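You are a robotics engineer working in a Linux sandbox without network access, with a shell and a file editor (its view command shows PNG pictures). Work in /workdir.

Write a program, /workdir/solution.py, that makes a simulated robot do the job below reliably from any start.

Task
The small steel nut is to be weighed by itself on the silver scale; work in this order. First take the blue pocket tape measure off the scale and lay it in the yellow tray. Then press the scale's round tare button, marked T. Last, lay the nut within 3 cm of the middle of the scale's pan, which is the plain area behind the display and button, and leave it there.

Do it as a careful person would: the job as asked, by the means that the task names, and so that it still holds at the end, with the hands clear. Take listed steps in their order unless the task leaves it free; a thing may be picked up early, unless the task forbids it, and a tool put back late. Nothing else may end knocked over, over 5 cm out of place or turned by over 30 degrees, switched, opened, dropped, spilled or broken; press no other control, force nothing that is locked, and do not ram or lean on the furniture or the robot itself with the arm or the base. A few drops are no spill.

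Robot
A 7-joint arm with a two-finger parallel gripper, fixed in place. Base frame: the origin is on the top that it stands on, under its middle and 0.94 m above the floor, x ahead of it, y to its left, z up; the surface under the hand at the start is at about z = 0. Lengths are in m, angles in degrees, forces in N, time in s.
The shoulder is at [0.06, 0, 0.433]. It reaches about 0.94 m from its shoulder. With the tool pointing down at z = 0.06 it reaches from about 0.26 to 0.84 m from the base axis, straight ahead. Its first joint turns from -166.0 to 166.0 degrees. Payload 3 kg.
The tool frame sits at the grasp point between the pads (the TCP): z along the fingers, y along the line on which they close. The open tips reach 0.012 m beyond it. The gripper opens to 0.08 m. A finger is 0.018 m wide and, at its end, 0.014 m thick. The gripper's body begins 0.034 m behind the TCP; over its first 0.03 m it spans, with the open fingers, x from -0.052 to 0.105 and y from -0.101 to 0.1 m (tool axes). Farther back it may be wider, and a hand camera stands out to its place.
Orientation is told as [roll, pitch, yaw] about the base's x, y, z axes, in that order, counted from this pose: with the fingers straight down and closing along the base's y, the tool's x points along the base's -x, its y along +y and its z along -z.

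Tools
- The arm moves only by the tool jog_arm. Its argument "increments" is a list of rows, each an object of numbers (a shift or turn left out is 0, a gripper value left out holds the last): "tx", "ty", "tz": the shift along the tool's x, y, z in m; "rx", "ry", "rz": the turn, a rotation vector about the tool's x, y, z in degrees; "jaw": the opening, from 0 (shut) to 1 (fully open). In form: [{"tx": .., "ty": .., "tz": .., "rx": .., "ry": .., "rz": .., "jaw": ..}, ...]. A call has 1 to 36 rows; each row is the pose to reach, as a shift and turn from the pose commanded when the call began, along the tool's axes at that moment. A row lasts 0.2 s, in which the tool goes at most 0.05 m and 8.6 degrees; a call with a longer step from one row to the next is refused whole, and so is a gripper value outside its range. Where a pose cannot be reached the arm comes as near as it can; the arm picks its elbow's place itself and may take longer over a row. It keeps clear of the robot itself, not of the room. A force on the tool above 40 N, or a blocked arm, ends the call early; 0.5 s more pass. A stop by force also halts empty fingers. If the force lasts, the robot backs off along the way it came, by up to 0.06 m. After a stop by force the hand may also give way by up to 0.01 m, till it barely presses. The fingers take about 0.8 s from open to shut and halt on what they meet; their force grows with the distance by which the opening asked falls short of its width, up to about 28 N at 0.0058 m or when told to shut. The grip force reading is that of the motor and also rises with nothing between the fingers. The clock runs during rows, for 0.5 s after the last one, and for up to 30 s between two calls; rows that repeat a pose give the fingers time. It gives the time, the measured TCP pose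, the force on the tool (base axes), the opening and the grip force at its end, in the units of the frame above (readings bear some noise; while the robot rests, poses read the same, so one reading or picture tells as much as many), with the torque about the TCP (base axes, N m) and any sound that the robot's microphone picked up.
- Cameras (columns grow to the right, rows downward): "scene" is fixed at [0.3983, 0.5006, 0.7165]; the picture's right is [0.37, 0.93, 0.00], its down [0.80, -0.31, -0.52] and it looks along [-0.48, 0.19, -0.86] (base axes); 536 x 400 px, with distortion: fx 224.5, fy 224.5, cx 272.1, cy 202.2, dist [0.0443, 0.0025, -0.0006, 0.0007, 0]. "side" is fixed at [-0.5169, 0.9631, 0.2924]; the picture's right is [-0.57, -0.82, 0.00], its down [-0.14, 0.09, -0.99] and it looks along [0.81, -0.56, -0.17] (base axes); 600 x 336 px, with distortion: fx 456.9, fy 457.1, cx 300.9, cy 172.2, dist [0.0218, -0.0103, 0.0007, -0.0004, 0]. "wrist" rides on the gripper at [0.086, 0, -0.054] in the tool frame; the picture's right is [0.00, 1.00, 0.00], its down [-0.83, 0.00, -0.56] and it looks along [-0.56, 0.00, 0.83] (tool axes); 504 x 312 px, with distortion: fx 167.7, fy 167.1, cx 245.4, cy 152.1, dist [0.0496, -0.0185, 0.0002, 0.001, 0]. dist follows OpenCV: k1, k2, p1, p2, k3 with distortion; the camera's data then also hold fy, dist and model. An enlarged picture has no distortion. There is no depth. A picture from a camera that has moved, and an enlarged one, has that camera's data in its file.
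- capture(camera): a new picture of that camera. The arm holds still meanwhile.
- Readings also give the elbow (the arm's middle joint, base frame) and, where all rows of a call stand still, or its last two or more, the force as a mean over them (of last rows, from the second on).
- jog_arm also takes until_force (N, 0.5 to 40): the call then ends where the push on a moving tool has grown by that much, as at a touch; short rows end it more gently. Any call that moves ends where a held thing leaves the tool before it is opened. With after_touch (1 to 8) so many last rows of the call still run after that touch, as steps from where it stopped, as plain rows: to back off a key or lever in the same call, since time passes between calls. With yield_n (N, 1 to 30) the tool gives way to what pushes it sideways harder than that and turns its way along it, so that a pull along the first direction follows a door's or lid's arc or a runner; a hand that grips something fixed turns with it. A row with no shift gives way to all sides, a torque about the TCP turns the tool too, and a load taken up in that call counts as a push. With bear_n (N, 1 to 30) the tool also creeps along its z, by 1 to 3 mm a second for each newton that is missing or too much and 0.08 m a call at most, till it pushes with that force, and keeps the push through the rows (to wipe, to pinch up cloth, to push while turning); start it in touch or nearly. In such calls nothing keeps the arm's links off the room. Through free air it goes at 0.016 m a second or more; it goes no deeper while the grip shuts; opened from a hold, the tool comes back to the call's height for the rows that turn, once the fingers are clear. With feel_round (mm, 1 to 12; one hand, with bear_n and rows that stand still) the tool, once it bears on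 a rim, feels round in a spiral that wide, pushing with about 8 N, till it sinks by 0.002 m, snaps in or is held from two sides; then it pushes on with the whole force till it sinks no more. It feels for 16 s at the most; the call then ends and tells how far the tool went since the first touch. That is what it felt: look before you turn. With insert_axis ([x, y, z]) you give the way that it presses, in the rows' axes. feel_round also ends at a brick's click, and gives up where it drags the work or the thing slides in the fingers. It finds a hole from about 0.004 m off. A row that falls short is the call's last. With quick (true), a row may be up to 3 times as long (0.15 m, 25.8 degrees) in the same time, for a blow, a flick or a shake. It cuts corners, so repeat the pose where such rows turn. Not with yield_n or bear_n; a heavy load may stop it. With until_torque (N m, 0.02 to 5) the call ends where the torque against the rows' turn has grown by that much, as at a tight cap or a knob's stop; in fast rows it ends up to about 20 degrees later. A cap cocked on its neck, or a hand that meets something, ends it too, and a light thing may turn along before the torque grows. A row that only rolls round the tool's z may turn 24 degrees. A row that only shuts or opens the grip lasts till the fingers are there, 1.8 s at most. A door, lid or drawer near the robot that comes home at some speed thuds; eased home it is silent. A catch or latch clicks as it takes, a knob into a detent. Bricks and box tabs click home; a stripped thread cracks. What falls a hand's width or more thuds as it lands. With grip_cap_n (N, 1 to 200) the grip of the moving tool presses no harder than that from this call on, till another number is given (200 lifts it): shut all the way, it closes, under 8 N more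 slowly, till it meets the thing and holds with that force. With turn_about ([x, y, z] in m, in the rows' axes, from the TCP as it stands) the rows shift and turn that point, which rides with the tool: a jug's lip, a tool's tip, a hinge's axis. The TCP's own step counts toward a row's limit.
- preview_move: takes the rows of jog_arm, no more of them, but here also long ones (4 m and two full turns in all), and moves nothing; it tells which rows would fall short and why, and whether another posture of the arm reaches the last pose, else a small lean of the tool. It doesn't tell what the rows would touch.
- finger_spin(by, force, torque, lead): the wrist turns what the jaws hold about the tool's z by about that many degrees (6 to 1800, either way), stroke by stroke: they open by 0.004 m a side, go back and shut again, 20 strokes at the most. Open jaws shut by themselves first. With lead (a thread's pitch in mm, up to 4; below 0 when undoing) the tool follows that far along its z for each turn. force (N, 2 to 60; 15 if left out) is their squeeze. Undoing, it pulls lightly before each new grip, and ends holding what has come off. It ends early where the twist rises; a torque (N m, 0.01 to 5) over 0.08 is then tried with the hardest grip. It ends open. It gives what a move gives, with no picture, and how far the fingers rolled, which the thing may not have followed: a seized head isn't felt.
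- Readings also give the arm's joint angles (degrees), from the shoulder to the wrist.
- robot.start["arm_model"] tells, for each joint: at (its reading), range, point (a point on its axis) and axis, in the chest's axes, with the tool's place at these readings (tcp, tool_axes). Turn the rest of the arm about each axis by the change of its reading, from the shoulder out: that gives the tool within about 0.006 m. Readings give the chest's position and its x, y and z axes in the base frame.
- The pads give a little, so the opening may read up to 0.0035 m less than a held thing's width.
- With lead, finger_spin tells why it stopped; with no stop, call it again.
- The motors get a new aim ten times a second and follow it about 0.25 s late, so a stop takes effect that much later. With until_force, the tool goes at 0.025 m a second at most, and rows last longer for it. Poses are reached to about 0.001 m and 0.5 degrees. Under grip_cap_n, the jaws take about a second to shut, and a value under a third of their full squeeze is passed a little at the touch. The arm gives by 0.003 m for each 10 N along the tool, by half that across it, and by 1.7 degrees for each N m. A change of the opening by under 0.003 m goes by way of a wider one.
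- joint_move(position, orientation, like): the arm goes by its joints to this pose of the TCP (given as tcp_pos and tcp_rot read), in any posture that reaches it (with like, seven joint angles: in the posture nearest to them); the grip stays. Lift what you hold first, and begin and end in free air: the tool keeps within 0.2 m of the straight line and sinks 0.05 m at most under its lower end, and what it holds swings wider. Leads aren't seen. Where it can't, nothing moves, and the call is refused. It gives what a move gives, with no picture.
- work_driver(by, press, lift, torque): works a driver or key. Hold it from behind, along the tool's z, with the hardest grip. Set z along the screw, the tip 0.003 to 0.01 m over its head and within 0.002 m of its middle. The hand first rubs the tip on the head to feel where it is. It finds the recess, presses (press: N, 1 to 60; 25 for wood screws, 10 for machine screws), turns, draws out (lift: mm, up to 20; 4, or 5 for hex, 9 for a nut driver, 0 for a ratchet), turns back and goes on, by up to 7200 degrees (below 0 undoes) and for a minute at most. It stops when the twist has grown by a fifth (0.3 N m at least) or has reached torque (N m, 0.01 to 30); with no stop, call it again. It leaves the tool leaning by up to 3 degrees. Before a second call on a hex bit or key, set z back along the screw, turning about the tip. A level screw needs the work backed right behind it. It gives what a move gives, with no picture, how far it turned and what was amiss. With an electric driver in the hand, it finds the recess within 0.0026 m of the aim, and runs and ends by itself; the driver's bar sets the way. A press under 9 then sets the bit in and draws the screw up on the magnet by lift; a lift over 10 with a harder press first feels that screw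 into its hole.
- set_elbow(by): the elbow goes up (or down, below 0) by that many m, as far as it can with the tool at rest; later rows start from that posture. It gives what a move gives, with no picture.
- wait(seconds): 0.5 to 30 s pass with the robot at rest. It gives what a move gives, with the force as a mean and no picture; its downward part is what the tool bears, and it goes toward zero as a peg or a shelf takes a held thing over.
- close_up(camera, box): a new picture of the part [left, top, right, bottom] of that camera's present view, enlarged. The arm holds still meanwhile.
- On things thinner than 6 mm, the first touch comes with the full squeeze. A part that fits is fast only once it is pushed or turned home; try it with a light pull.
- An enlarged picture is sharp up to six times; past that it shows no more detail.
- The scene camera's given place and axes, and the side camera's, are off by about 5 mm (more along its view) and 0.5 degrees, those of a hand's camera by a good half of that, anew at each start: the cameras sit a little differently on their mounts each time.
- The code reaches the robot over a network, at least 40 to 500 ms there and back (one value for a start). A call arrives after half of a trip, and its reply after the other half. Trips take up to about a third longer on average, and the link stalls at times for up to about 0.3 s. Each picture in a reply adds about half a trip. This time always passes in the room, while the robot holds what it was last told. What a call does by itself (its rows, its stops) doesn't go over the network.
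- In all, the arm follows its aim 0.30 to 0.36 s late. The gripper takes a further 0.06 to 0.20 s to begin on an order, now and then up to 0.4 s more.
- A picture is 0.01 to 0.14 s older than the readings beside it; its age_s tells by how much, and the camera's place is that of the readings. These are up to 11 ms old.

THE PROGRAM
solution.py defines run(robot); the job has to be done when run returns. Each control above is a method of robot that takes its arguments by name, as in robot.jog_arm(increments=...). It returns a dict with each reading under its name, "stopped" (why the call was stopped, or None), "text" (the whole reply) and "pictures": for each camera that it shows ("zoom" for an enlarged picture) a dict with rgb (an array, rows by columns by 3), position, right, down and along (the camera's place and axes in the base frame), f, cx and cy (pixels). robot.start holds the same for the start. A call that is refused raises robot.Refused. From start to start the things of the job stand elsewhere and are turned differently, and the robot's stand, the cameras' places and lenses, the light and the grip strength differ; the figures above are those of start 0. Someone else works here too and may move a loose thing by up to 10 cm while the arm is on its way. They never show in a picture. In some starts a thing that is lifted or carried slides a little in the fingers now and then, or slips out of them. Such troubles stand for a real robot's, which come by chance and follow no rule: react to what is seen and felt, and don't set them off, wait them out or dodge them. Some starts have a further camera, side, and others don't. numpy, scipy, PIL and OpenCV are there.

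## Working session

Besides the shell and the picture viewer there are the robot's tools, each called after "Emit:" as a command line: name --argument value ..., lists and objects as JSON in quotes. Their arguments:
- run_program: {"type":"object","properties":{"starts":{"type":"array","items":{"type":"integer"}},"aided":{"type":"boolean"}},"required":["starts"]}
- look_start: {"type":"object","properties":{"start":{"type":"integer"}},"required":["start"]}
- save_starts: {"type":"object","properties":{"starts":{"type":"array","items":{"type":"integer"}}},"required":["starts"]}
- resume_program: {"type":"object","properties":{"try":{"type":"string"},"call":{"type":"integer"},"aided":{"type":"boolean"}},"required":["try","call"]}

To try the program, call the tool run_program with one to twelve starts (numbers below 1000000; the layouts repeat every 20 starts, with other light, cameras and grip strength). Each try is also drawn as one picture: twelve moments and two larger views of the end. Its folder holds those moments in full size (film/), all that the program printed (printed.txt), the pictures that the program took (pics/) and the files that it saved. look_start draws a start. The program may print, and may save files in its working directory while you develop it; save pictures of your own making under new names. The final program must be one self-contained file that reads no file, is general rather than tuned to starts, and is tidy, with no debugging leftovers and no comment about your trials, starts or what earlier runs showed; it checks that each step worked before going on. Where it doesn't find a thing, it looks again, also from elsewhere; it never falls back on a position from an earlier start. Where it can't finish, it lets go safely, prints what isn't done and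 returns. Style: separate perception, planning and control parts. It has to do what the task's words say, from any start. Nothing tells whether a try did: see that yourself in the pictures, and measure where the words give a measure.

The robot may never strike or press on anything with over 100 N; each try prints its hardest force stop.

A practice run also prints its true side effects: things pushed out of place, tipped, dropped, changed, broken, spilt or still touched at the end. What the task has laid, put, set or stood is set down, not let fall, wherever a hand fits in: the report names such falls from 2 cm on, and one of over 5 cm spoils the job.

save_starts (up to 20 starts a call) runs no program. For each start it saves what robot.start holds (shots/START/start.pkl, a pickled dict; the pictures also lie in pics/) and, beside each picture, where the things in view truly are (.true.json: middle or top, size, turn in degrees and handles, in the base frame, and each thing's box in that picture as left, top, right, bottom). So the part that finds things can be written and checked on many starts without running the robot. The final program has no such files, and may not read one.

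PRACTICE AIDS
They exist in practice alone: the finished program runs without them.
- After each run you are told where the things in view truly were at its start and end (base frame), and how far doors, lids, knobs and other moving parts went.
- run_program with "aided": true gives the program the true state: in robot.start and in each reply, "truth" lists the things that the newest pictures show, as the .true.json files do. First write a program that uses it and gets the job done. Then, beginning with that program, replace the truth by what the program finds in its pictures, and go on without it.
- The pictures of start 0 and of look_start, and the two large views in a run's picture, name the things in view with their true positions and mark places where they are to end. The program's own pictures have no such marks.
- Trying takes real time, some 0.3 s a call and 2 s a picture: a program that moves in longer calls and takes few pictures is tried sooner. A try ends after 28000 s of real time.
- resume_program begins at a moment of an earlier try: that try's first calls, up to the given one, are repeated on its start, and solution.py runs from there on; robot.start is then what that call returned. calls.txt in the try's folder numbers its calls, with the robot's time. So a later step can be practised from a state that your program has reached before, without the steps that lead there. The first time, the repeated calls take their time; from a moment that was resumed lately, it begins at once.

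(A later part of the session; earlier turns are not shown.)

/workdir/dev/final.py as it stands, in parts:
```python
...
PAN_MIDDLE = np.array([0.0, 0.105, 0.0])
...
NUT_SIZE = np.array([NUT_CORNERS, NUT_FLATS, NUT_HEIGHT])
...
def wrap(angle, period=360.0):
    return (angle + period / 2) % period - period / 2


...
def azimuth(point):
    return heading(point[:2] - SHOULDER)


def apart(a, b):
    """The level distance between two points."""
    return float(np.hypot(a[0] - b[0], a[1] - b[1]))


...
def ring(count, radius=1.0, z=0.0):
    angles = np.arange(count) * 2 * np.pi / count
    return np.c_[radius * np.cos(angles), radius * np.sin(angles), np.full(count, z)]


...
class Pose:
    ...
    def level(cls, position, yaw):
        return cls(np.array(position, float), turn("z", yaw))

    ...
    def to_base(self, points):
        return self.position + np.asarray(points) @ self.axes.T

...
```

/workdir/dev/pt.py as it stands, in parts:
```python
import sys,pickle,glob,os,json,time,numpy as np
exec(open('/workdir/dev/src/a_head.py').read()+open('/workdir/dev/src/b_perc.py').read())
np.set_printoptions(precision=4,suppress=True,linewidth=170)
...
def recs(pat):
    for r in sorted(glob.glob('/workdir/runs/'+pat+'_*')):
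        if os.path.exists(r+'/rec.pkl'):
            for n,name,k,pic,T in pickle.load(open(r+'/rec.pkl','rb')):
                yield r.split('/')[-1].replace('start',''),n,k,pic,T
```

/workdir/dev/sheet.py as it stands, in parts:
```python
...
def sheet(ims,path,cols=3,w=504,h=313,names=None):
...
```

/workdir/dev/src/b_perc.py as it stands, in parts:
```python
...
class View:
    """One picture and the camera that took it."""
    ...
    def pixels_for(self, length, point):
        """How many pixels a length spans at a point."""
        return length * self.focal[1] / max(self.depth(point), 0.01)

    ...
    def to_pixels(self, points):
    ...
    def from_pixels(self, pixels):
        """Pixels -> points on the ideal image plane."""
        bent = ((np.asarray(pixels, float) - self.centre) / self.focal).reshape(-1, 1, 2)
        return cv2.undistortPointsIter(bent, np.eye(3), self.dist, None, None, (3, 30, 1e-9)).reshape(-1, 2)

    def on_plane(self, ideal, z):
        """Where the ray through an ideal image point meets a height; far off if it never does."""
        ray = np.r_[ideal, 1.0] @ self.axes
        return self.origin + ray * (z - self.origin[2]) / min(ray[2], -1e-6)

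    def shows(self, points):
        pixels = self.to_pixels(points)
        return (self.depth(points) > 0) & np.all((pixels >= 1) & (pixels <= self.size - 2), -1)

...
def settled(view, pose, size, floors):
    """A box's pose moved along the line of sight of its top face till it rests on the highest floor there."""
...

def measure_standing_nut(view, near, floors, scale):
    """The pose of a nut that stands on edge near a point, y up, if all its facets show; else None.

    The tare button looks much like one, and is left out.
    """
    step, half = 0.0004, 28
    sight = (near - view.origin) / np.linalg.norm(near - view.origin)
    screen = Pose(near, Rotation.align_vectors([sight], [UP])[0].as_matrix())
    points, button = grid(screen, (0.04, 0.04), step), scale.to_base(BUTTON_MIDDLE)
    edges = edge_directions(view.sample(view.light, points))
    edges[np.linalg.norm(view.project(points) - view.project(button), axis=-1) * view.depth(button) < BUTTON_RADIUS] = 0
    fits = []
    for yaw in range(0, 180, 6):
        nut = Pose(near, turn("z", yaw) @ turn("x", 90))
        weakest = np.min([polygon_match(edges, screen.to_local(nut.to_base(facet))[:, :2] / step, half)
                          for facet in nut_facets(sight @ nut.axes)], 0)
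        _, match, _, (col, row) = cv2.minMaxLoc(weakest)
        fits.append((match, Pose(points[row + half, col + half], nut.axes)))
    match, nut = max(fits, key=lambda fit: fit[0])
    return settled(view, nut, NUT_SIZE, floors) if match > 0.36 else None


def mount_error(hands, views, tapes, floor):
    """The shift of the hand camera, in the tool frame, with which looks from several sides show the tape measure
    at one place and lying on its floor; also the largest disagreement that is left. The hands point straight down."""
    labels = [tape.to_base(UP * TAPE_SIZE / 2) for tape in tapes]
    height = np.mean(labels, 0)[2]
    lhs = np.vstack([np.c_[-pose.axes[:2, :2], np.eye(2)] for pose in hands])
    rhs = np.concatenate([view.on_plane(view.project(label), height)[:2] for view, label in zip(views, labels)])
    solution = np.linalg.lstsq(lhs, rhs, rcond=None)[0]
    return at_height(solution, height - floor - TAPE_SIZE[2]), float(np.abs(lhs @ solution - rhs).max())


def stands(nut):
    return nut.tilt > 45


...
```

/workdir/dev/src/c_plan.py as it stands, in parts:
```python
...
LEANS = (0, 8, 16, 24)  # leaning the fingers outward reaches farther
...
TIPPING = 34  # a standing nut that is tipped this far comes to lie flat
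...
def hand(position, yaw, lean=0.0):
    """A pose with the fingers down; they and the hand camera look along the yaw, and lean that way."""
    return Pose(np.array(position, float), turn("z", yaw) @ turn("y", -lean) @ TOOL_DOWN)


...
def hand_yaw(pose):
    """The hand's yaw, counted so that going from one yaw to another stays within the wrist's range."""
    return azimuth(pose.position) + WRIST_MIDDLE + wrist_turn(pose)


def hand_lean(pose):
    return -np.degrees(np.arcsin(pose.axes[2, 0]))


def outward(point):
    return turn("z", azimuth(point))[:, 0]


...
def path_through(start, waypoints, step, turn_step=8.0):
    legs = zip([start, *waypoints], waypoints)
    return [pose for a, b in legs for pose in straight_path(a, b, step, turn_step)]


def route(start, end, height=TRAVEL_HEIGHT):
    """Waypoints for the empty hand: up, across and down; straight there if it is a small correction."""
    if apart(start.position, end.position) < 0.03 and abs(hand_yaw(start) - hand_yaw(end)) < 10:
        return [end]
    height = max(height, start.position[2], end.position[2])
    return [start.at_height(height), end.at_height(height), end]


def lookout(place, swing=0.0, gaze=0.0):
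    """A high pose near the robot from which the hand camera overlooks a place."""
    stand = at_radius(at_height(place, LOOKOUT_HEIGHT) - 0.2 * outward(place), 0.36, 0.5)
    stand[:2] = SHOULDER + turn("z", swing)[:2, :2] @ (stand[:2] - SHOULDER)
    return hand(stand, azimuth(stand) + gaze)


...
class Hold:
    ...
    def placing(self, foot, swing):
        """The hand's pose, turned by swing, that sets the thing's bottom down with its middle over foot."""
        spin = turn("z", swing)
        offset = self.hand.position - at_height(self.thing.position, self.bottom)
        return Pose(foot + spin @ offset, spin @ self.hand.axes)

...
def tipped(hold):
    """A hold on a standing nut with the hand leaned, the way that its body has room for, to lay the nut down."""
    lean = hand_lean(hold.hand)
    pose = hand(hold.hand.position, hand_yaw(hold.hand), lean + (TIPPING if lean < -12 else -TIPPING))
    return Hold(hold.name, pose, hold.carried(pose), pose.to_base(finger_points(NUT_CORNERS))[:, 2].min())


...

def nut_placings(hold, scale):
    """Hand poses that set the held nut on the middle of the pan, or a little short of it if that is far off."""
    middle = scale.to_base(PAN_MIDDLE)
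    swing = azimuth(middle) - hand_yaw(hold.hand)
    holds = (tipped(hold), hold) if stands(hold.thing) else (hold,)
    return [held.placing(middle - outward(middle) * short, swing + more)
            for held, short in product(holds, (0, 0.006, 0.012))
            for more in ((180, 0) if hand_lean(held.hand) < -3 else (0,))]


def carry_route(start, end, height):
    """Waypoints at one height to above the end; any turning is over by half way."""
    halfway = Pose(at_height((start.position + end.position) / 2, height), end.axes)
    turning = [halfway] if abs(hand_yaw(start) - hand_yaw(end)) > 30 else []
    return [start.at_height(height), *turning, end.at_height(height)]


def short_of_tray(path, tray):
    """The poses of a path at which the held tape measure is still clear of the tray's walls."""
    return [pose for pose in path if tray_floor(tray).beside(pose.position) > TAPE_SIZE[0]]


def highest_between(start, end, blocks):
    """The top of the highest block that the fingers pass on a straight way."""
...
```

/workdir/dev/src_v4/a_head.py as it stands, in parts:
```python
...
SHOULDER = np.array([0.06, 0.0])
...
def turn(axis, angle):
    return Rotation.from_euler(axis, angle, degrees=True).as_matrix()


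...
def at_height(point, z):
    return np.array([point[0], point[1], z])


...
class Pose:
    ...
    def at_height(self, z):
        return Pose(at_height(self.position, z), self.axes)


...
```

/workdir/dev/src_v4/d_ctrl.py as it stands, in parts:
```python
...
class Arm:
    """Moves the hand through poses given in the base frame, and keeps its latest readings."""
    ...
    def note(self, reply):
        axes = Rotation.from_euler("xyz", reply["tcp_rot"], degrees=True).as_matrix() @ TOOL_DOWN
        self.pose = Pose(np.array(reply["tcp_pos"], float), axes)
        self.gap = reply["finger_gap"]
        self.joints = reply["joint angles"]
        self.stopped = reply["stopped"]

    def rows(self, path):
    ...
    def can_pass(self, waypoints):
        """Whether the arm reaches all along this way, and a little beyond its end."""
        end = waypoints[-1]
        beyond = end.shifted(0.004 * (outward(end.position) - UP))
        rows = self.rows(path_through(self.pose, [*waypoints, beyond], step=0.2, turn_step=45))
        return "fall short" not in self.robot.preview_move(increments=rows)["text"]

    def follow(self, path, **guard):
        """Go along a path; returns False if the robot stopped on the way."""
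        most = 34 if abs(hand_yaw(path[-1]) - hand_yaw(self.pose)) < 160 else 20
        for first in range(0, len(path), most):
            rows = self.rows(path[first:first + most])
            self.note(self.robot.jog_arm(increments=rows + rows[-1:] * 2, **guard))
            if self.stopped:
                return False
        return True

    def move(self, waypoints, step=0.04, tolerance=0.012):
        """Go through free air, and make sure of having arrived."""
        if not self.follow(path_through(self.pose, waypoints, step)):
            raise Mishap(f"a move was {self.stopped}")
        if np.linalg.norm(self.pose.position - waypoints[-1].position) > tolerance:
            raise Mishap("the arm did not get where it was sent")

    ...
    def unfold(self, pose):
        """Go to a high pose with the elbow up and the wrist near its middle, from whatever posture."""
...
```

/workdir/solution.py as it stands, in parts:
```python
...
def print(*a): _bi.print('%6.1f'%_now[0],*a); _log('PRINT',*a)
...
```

View /workdir/runs/045_start520/film.png

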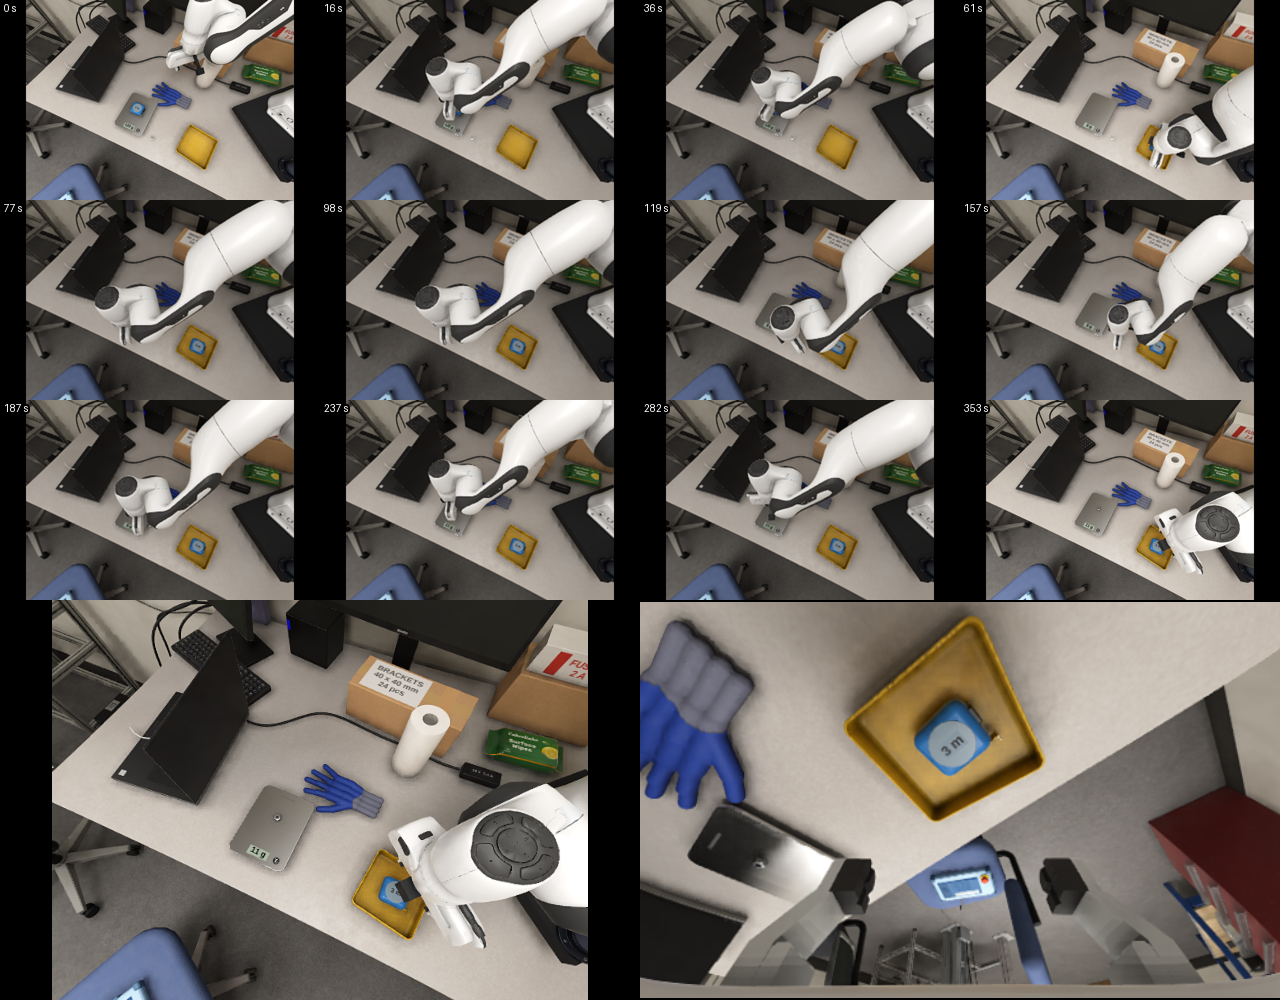

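```bash
cd /workdir/dev && cat src/a_head.py src/b_perc.py src/c_plan.py src/d_ctrl.py src/e_job.py > ../solution.py && cat >> ../solution.py <<'E'

def run(robot):
    arm=Arm(robot); az=66
    at=lambda r,z: np.r_[SHOULDER+r*turn('z',az)[:2,0],z]
    arm.unfold(lookout(at(0.7,0)))
    for r in (0.64,0.71,0.78):
        for off in (90,120,150,180):
            arm.move([hand(at(min(r,.77),0.125),az)],tolerance=1)
            up=hand(at(r,0.09),az+off); tip=hand(at(r,0.09),az+off,-34)
            ok=arm.can_pass([up,tip,tip.at_height(0.03)])
            try:
                arm.follow(path_through(arm.pose,[up],0.02)); j0=np.array(arm.joints)
                arm.follow(path_through(arm.pose,[tip],0.02)); j1=np.array(arm.joints); l1=hand_lean(arm.pose)
                arm.follow(path_through(arm.pose,[tip.at_height(.125),hand(at(min(r,.77),0.125),az+off)],0.02)); j2=np.array(arm.joints)
                print(r,off,ok,'lean %.0f back %.0f'%(l1,hand_lean(arm.pose)),j0[4:].round(),j1[4:].round(),j2[4:].round())
            except robot.Refused as e: print(r,off,'refused'); return
E
```

```text
(no output)
```

Emit:
run_program --starts '[508]' --aided true

```text
start 508: the program ran to its end; ended at 196 s after 67 calls; force stops 0; side effects: none; picture: runs/046_start508/film.png
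truly, at the start (base frame, m): pocket tape measure middle [0.37, 0.714, 0.034], turned -135.0 degrees; yellow to test tray top [0.163, 0.348, 0.002], turned -114.0 degrees; parts scale tare button middle [0.261, 0.75, 0.019], slid to -0.0 (shut 0.0, open 0.002); nut middle [0.198, 0.693, 0.004], turned -135.0 degrees; parts scale pan top [0.373, 0.716, 0.018], turned -135.0 degrees; yellow tray middle [0.163, 0.348, 0.018], turned -114.0 degrees
truly, at the end (base frame, m): pocket tape measure middle [0.37, 0.714, 0.034], turned -135.0 degrees; yellow to test tray top [0.163, 0.348, 0.002], turned -114.0 degrees; parts scale tare button middle [0.261, 0.75, 0.019], slid to -0.0 (shut 0.0, open 0.002); nut middle [0.198, 0.693, 0.004], turned -135.0 degrees; parts scale pan top [0.373, 0.716, 0.018], turned -135.0 degrees; parts scale middle [0.36, 0.729, 0.009], turned -135.0 degrees; work glove middle [0.378, 0.501, 0.011]; laptop lid middle [0.639, 0.794, 0.159], turned to 96.0 degrees (shut 0.0, open 125.0); laptop lead middle [0.593, 0.392, 0.005]; yellow tray middle [0.163, 0.348, 0.018], turned -114.0 degrees; paper towel roll middle [0.41, 0.275, 0.105], turned -135.0 degrees; laptop middle [0.735, 0.912, 0.01], turned 141.0 degrees
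truly, parts that move: parts scale tare button slides from 0 (shut) to 2 (open) mm: -0 at the start, -0 to -0 on the way, -0 at the end; laptop lid turns from 0 (shut) to 125 (open) degrees: 96 at the start, 96 to 96 on the way, 96 at the end
0.64 90 True lean -34 back -0 [-31.  34. -71.] [-50.  50. -46.] [-28.  36. -73.]
0.64 120 True lean -34 back -0 [-35.  36. -98.] [-69.  30. -55.] [ -32.   36. -100.]
0.64 150 True lean -34 back -0 [ -40.   37. -126.] [-97.   7. -52.] [ -33.   38. -129.]
0.64 180 True lean -34 back 0 [ -41.   38. -155.] [ -50.  -32. -112.] [ -41.   40. -155.]
0.71 90 True lean -34 back -0 [-23.  43. -78.] [-40.  55. -56.] [-20.  44. -79.]
0.71 120 True lean -34 back -0 [ -28.   44. -105.] [-54.  32. -68.] [ -24.   45. -107.]
0.71 150 True lean -34 back -0 [ -32.   45. -134.] [-66.   7. -81.] [ -29.   46. -135.]
0.71 180 True lean -34 back -0 [ -36.   46. -162.] [ -59.  -13. -119.] [ -36.   48. -162.]
0.78 90 False lean -34 back -0 [-18.  57. -84.] [-31.  73. -71.] [-16.  55. -84.]
0.78 120 True lean -34 back 0 [ -22.   58. -112.] [-42.  39. -82.] [ -19.   56. -113.]
0.78 150 True lean -34 back -0 [ -24.   58. -142.] [ -49.   14. -102.] [ -23.   56. -141.]
0.78 180 True lean -34 back 0 [ -28.   59. -171.] [ -41.    0. -147.] [ -28.   57. -169.]
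```

```bash
cd /workdir/dev && python - <<'E'
def sub(path, old, new):
    s=open(path).read(); assert s.count(old)==1,(path,old,s.count(old)); open(path,'w').write(s.replace(old,new))
c,d='src/c_plan.py','src/d_ctrl.py'
s=open(c).read()
i,j=s.index('def nut_placings'),s.index('def short_of_tray')
s=s[:i]+'''def nut_placings(hold, scale):
    """Hand poses that set the held nut on the middle of the pan, or a little short of it if that is far off.

    One that stands is tipped if possible; the hand leans sideways for that, so that its wrist stays bent.
    """
    middle, lean = scale.to_base(PAN_MIDDLE), hand_lean(hold.hand)
    swing = azimuth(middle) - hand_yaw(hold.hand)
    feet = [middle - outward(middle) * short for short in (0, 0.006, 0.012)]
    plain = [hold.placing(foot, swing + side) for foot in feet for side in ((180, 0) if lean < -3 else (0,))]
    if stands(hold.thing) and lean > -10:
        return [tipped(hold).placing(foot, swing + 120) for foot in feet] + plain
    return plain


def carry_route(start, end, height):
    """Waypoints at one height to above the end; any turning is over by half way, and before any leaning."""
    halfway = hand(at_height((start.position + end.position) / 2, height), hand_yaw(end),
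                   min(hand_lean(start), hand_lean(end), key=abs))
    turning = [halfway] if abs(hand_yaw(start) - hand_yaw(end)) > 30 else []
    return [start.at_height(height), *turning, end.at_height(height)]


'''+s[j:]
open(c,'w').write(s)
sub(c,'''    """A hold on a standing nut with the hand leaned, the way that its body has room for, to lay the nut down."""
    lean = hand_lean(hold.hand)
    pose = hand(hold.hand.position, hand_yaw(hold.hand), lean + (TIPPING if lean < -12 else -TIPPING))
''','''    """A hold on a standing nut with the hand leaned back, its camera up, so far that the nut is laid down."""
    pose = hand(hold.hand.position, hand_yaw(hold.hand), hand_lean(hold.hand) - TIPPING)
''')
sub(c,'''    return [start.at_height(height), end.at_height(height), end]
''','''    raised = start.at_height(height)
    straightened = [hand(raised.position, hand_yaw(start), -LEANS[1])] if hand_lean(start) < -LEANS[-1] - 1 else []
    return [raised, *straightened, end.at_height(height), end]
''')
sub(d,'''            rows = self.rows(path[first:first + most])
            self.note(''','''            rows = self.rows(path[first:first + most])
            if first and not self.is_at(path[first - 1]):
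                self.stopped = "cut short"
                return False
            self.note(''')
sub(d,'''    def follow(self, path''','''    def is_at(self, pose):
        off = Rotation.from_matrix(self.pose.axes.T @ pose.axes).magnitude()
        return np.linalg.norm(self.pose.position - pose.position) < 0.01 and np.degrees(off) < 3

    def follow(self, path''')
E
cat > u11.py <<'E'
from pt import *
src=open('/workdir/dev/src/b_perc.py').read()
i=src.index('def measure_standing_nut'); j=src.index('def mount_error')
exec(src[i:j].replace('def measure_standing_nut','def scored').replace('return settled(view, nut, NUT_SIZE, floors) if match > 0.36 else None','return match,nut'))
POS=[];NEG=[]
for pat in sys.argv[1:]:
  for tag,n,k,pic,T in recs(pat):
    t=T.get('nut')
    if not t or k['camera']!='wrist' or 'box' not in k or not 80<t.get('tilt',0)<100: continue
    v=View(pic); c=np.array(t['centre']); p=T['parts scale pan']; s=Pose.level(p['top'],p['yaw']); s=Pose(s.to_base(-PAN_MIDDLE),s.axes)
    mid=v.on_plane(v.from_pixels(v.size/2)[0],c[2])
    if v.pixels_for(0.016,mid)<45 or apart(mid,v.origin)>0.22: continue
    seen=v.shows(c+ring(8,0.012))
    pic=dict(pic,rgb=np.asarray(pic['rgb'],np.uint8))
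    if seen.all() and apart(mid,c)<0.028: POS.append((tag,n,pic,c,t,mid,s))
    elif not seen.any(): NEG.append((tag,n,pic,c,t,mid,s))
pickle.dump((POS,NEG),open('stand2.pkl','wb')); print(len(POS),len(NEG))
R=[(*scored(View(m[2]),m[5],[],m[6]),m) for m in POS]
R.sort(key=lambda r:r[0]); print(np.round([r[0] for r in R],2))
ims=[];names=[]
for sc,p,(tag,n,pic,c,t,mid,s) in R[:32]:
    v=View(pic); im=v.rgb.astype(np.uint8).copy()
    for z in (-1,1):
        for u in v.to_pixels(p.to_base(ring(6,0.00925,z*0.004))): cv2.circle(im,tuple(np.int32(u)),2,(255,0,0),-1)
    p0=v.to_pixels(c); r=v.pixels_for(0.025,c); M=np.float32([[r/95,0,p0[0]-r],[0,r/95,p0[1]-r]])
    ims.append(cv2.warpAffine(im,M,(190,190),flags=cv2.WARP_INVERSE_MAP|cv2.INTER_CUBIC)); names.append(f'{tag[4:]} {n} {sc:.2f} {wrap(p.yaw-t["yaw"],180):.0f}d')
sheet(ims,'v/u11.png',cols=8,w=190,h=190,names=names)
E
python u11.py 045
```

```text
52 199
[0.3  0.32 0.33 0.33 0.33 0.33 0.34 0.34 0.34 0.34 0.35 0.35 0.36 0.37 0.37 0.37 0.37 0.38 0.39 0.39 0.39 0.4  0.41 0.42 0.42 0.42 0.43 0.44 0.44 0.45 0.47 0.48 0.48
 0.48 0.48 0.48 0.48 0.48 0.49 0.5  0.53 0.53 0.55 0.56 0.57 0.58 0.59 0.64 0.67 0.67 0.68 0.75]
```

View /workdir/dev/v/u11.png

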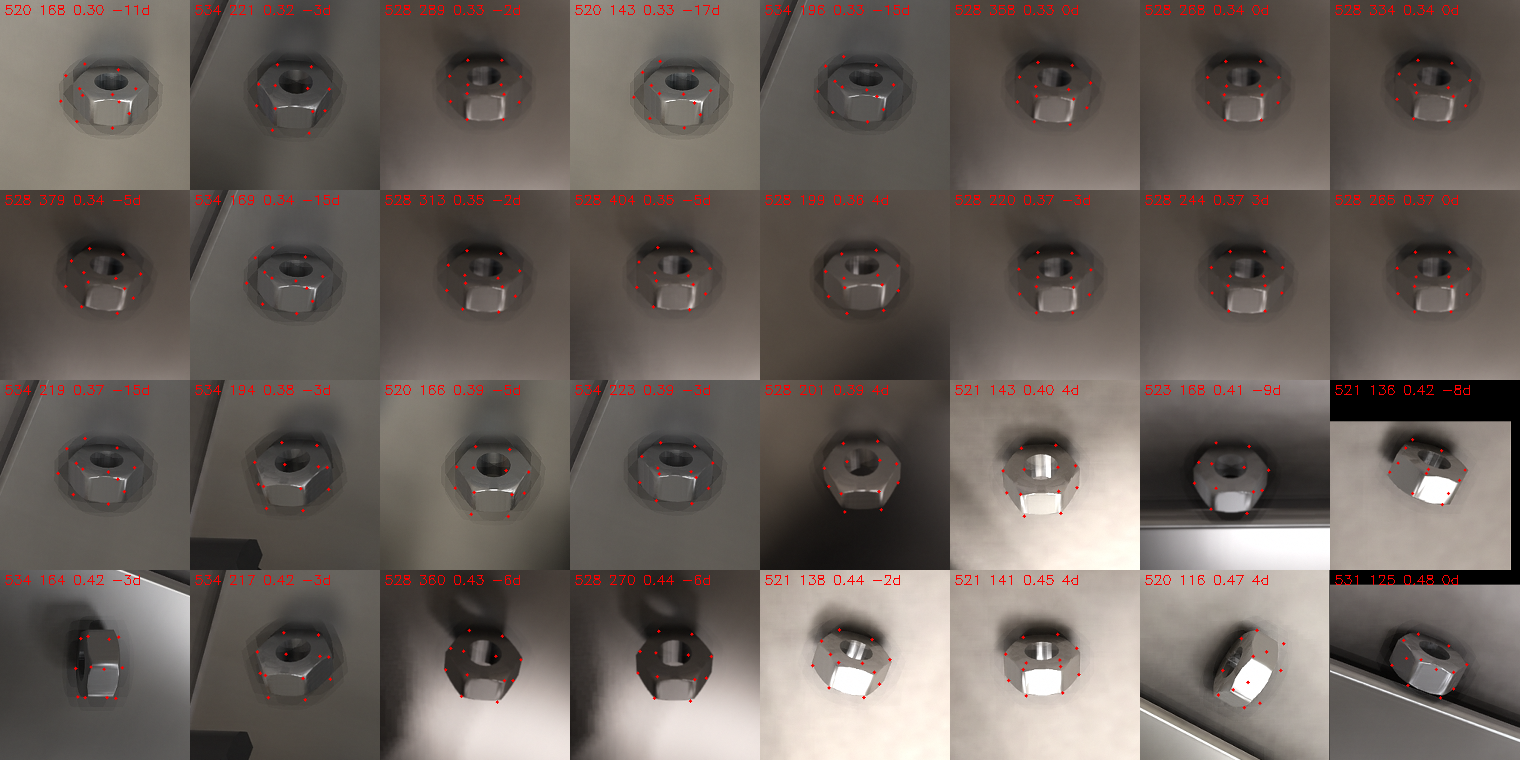

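```bash
cd /workdir && cat dev/build.sh && wc -l dev/src/* && cat dev/src/a_head.py
```

```text
#!/bin/bash
cd /workdir/dev/src
cat a_head.py b_perc.py c_plan.py d_ctrl.py e_job.py > ../final.py
if [ "$1" = final ]; then cp ../final.py /workdir/solution.py
elif [ "$1" = stand ]; then cat ../final.py z_dev.py z_stand.py > /workdir/solution.py
elif [ "$1" = stress ]; then cat ../final.py z_dev.py z_stress.py > /workdir/solution.py
else cat ../final.py z_dev.py > /workdir/solution.py; fi
python -m py_compile /workdir/solution.py && wc -l ../final.py; rm -rf /workdir/__pycache__
  136 dev/src/a_head.py
  460 dev/src/b_perc.py
  299 dev/src/c_plan.py
  160 dev/src/d_ctrl.py
  402 dev/src/e_job.py
   46 dev/src/z_dev.py
   70 dev/src/z_stand.py
   21 dev/src/z_stress.py
 1594 total
"""Weigh the nut: tape measure into the tray, press tare, nut onto the pan.

Lengths are in m, angles in degrees, forces in N, places in the base frame.
The parts: known shapes, geometry, perception, planning, control, and the job.
"""
from contextlib import suppress
from dataclasses import dataclass, replace
from functools import cached_property
from itertools import chain, product

import cv2
import numpy as np
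from scipy.optimize import least_squares
from scipy.spatial.transform import Rotation

# ---------------------------------------------------------------- known shapes

TAPE_SIZE = np.array([0.0655, 0.0655, 0.030])  # the case; lock and hook are on an x face
TAPE_WITH_HOOK = np.array([0.0815, 0.0655])  # the room it needs, whichever x face that is
TAPE_ROUNDING = 0.012
LABEL_RADIUS = 0.0257

TRAY_SIDE, TRAY_INSIDE, TRAY_RIM, TRAY_FLOOR = 0.157, 0.148, 0.035, 0.004

# The scale's frame lies in the middle of its display, x toward the button, y toward the pan.
SCALE_SIZE, SCALE_TOP = np.array([0.17, 0.22]), 0.018
SCALE_MIDDLE = np.array([0.0, 0.087, 0.0])
PAN_MIDDLE = np.array([0.0, 0.105, 0.0])
DISPLAY_SIZE = np.array([0.060, 0.024])
BUTTON_MIDDLE = np.array([0.055, 0.001, 0.003])
BUTTON_RADIUS = 0.009

NUT_CORNERS, NUT_FLATS, NUT_HEIGHT, NUT_BORE = 0.0185, 0.016, 0.008, 0.0087
NUT_SIZE = np.array([NUT_CORNERS, NUT_FLATS, NUT_HEIGHT])

JAW_SPAN = 0.08
FINGER_TIP, FINGER_WIDTH, FINGER_THICKNESS = 0.012, 0.018, 0.014
SHOULDER = np.array([0.06, 0.0])
REACH = (0.18, 0.92)  # things are looked for at these distances from the shoulder's axis

UP = np.array([0.0, 0.0, 1.0])
TOOL_DOWN = np.diag([-1.0, 1.0, -1.0])


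# -------------------------------------------------------------------- geometry

def turn(axis, angle):
    return Rotation.from_euler(axis, angle, degrees=True).as_matrix()


def wrap(angle, period=360.0):
    return (angle + period / 2) % period - period / 2


def heading(vector):
    return np.degrees(np.arctan2(vector[1], vector[0]))


def azimuth(point):
    return heading(point[:2] - SHOULDER)


def apart(a, b):
    """The level distance between two points."""
    return float(np.hypot(a[0] - b[0], a[1] - b[1]))


def at_height(point, z):
    return np.array([point[0], point[1], z])


def ring(count, radius=1.0, z=0.0):
    angles = np.arange(count) * 2 * np.pi / count
    return np.c_[radius * np.cos(angles), radius * np.sin(angles), np.full(count, z)]


def rounded_rectangle(size, rounding, z):
    """Points on the corners of a level rectangle."""
    corners = np.array(list(product((-1, 1), (-1, 1), (0,)))) * [size[0] / 2 - rounding, size[1] / 2 - rounding, 0]
    return (corners[:, None] + ring(16, rounding, z)).reshape(-1, 3)


def rounded_box(size, rounding):
    """Points on the corners of a box about its middle."""
    layers = []
    for side, slope in product((-1, 1), np.radians([0, 22, 45, 68, 90])):
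        inset = rounding * (1 - np.cos(slope))
        z = side * (size[2] / 2 - rounding * (1 - np.sin(slope)))
        layers.append(rounded_rectangle(size[:2] - 2 * inset, rounding - inset, z))
    return np.vstack(layers)


@dataclass
class Pose:
    position: np.ndarray
    axes: np.ndarray

    @classmethod
    def level(cls, position, yaw):
        return cls(np.array(position, float), turn("z", yaw))

    @property
    def yaw(self):
        return heading(self.axes[:, 0])

    @property
    def tilt(self):
        return np.degrees(np.arccos(min(1.0, abs(self.axes[2, 2]))))

    def to_base(self, points):
        return self.position + np.asarray(points) @ self.axes.T

    def to_local(self, points):
        return (np.asarray(points) - self.position) @ self.axes

    def shifted(self, shift):
        return Pose(self.position + shift, self.axes)

    def at_height(self, z):
        return Pose(at_height(self.position, z), self.axes)


@dataclass
class Block:
    """Something that stands on the bench: a level box."""
    pose: Pose
    half: np.ndarray
    top: float

    def beside(self, points):
        """The level distance of points from the block, below zero over it."""
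        excess = np.abs(self.pose.to_local(points)[..., :2]) - self.half
        return np.linalg.norm(np.maximum(excess, 0), axis=-1) + np.minimum(excess.max(-1), 0)

    def clearance(self, points):
        return float(np.maximum(self.beside(points), 3 * (points[:, 2] - self.top)).min())
```

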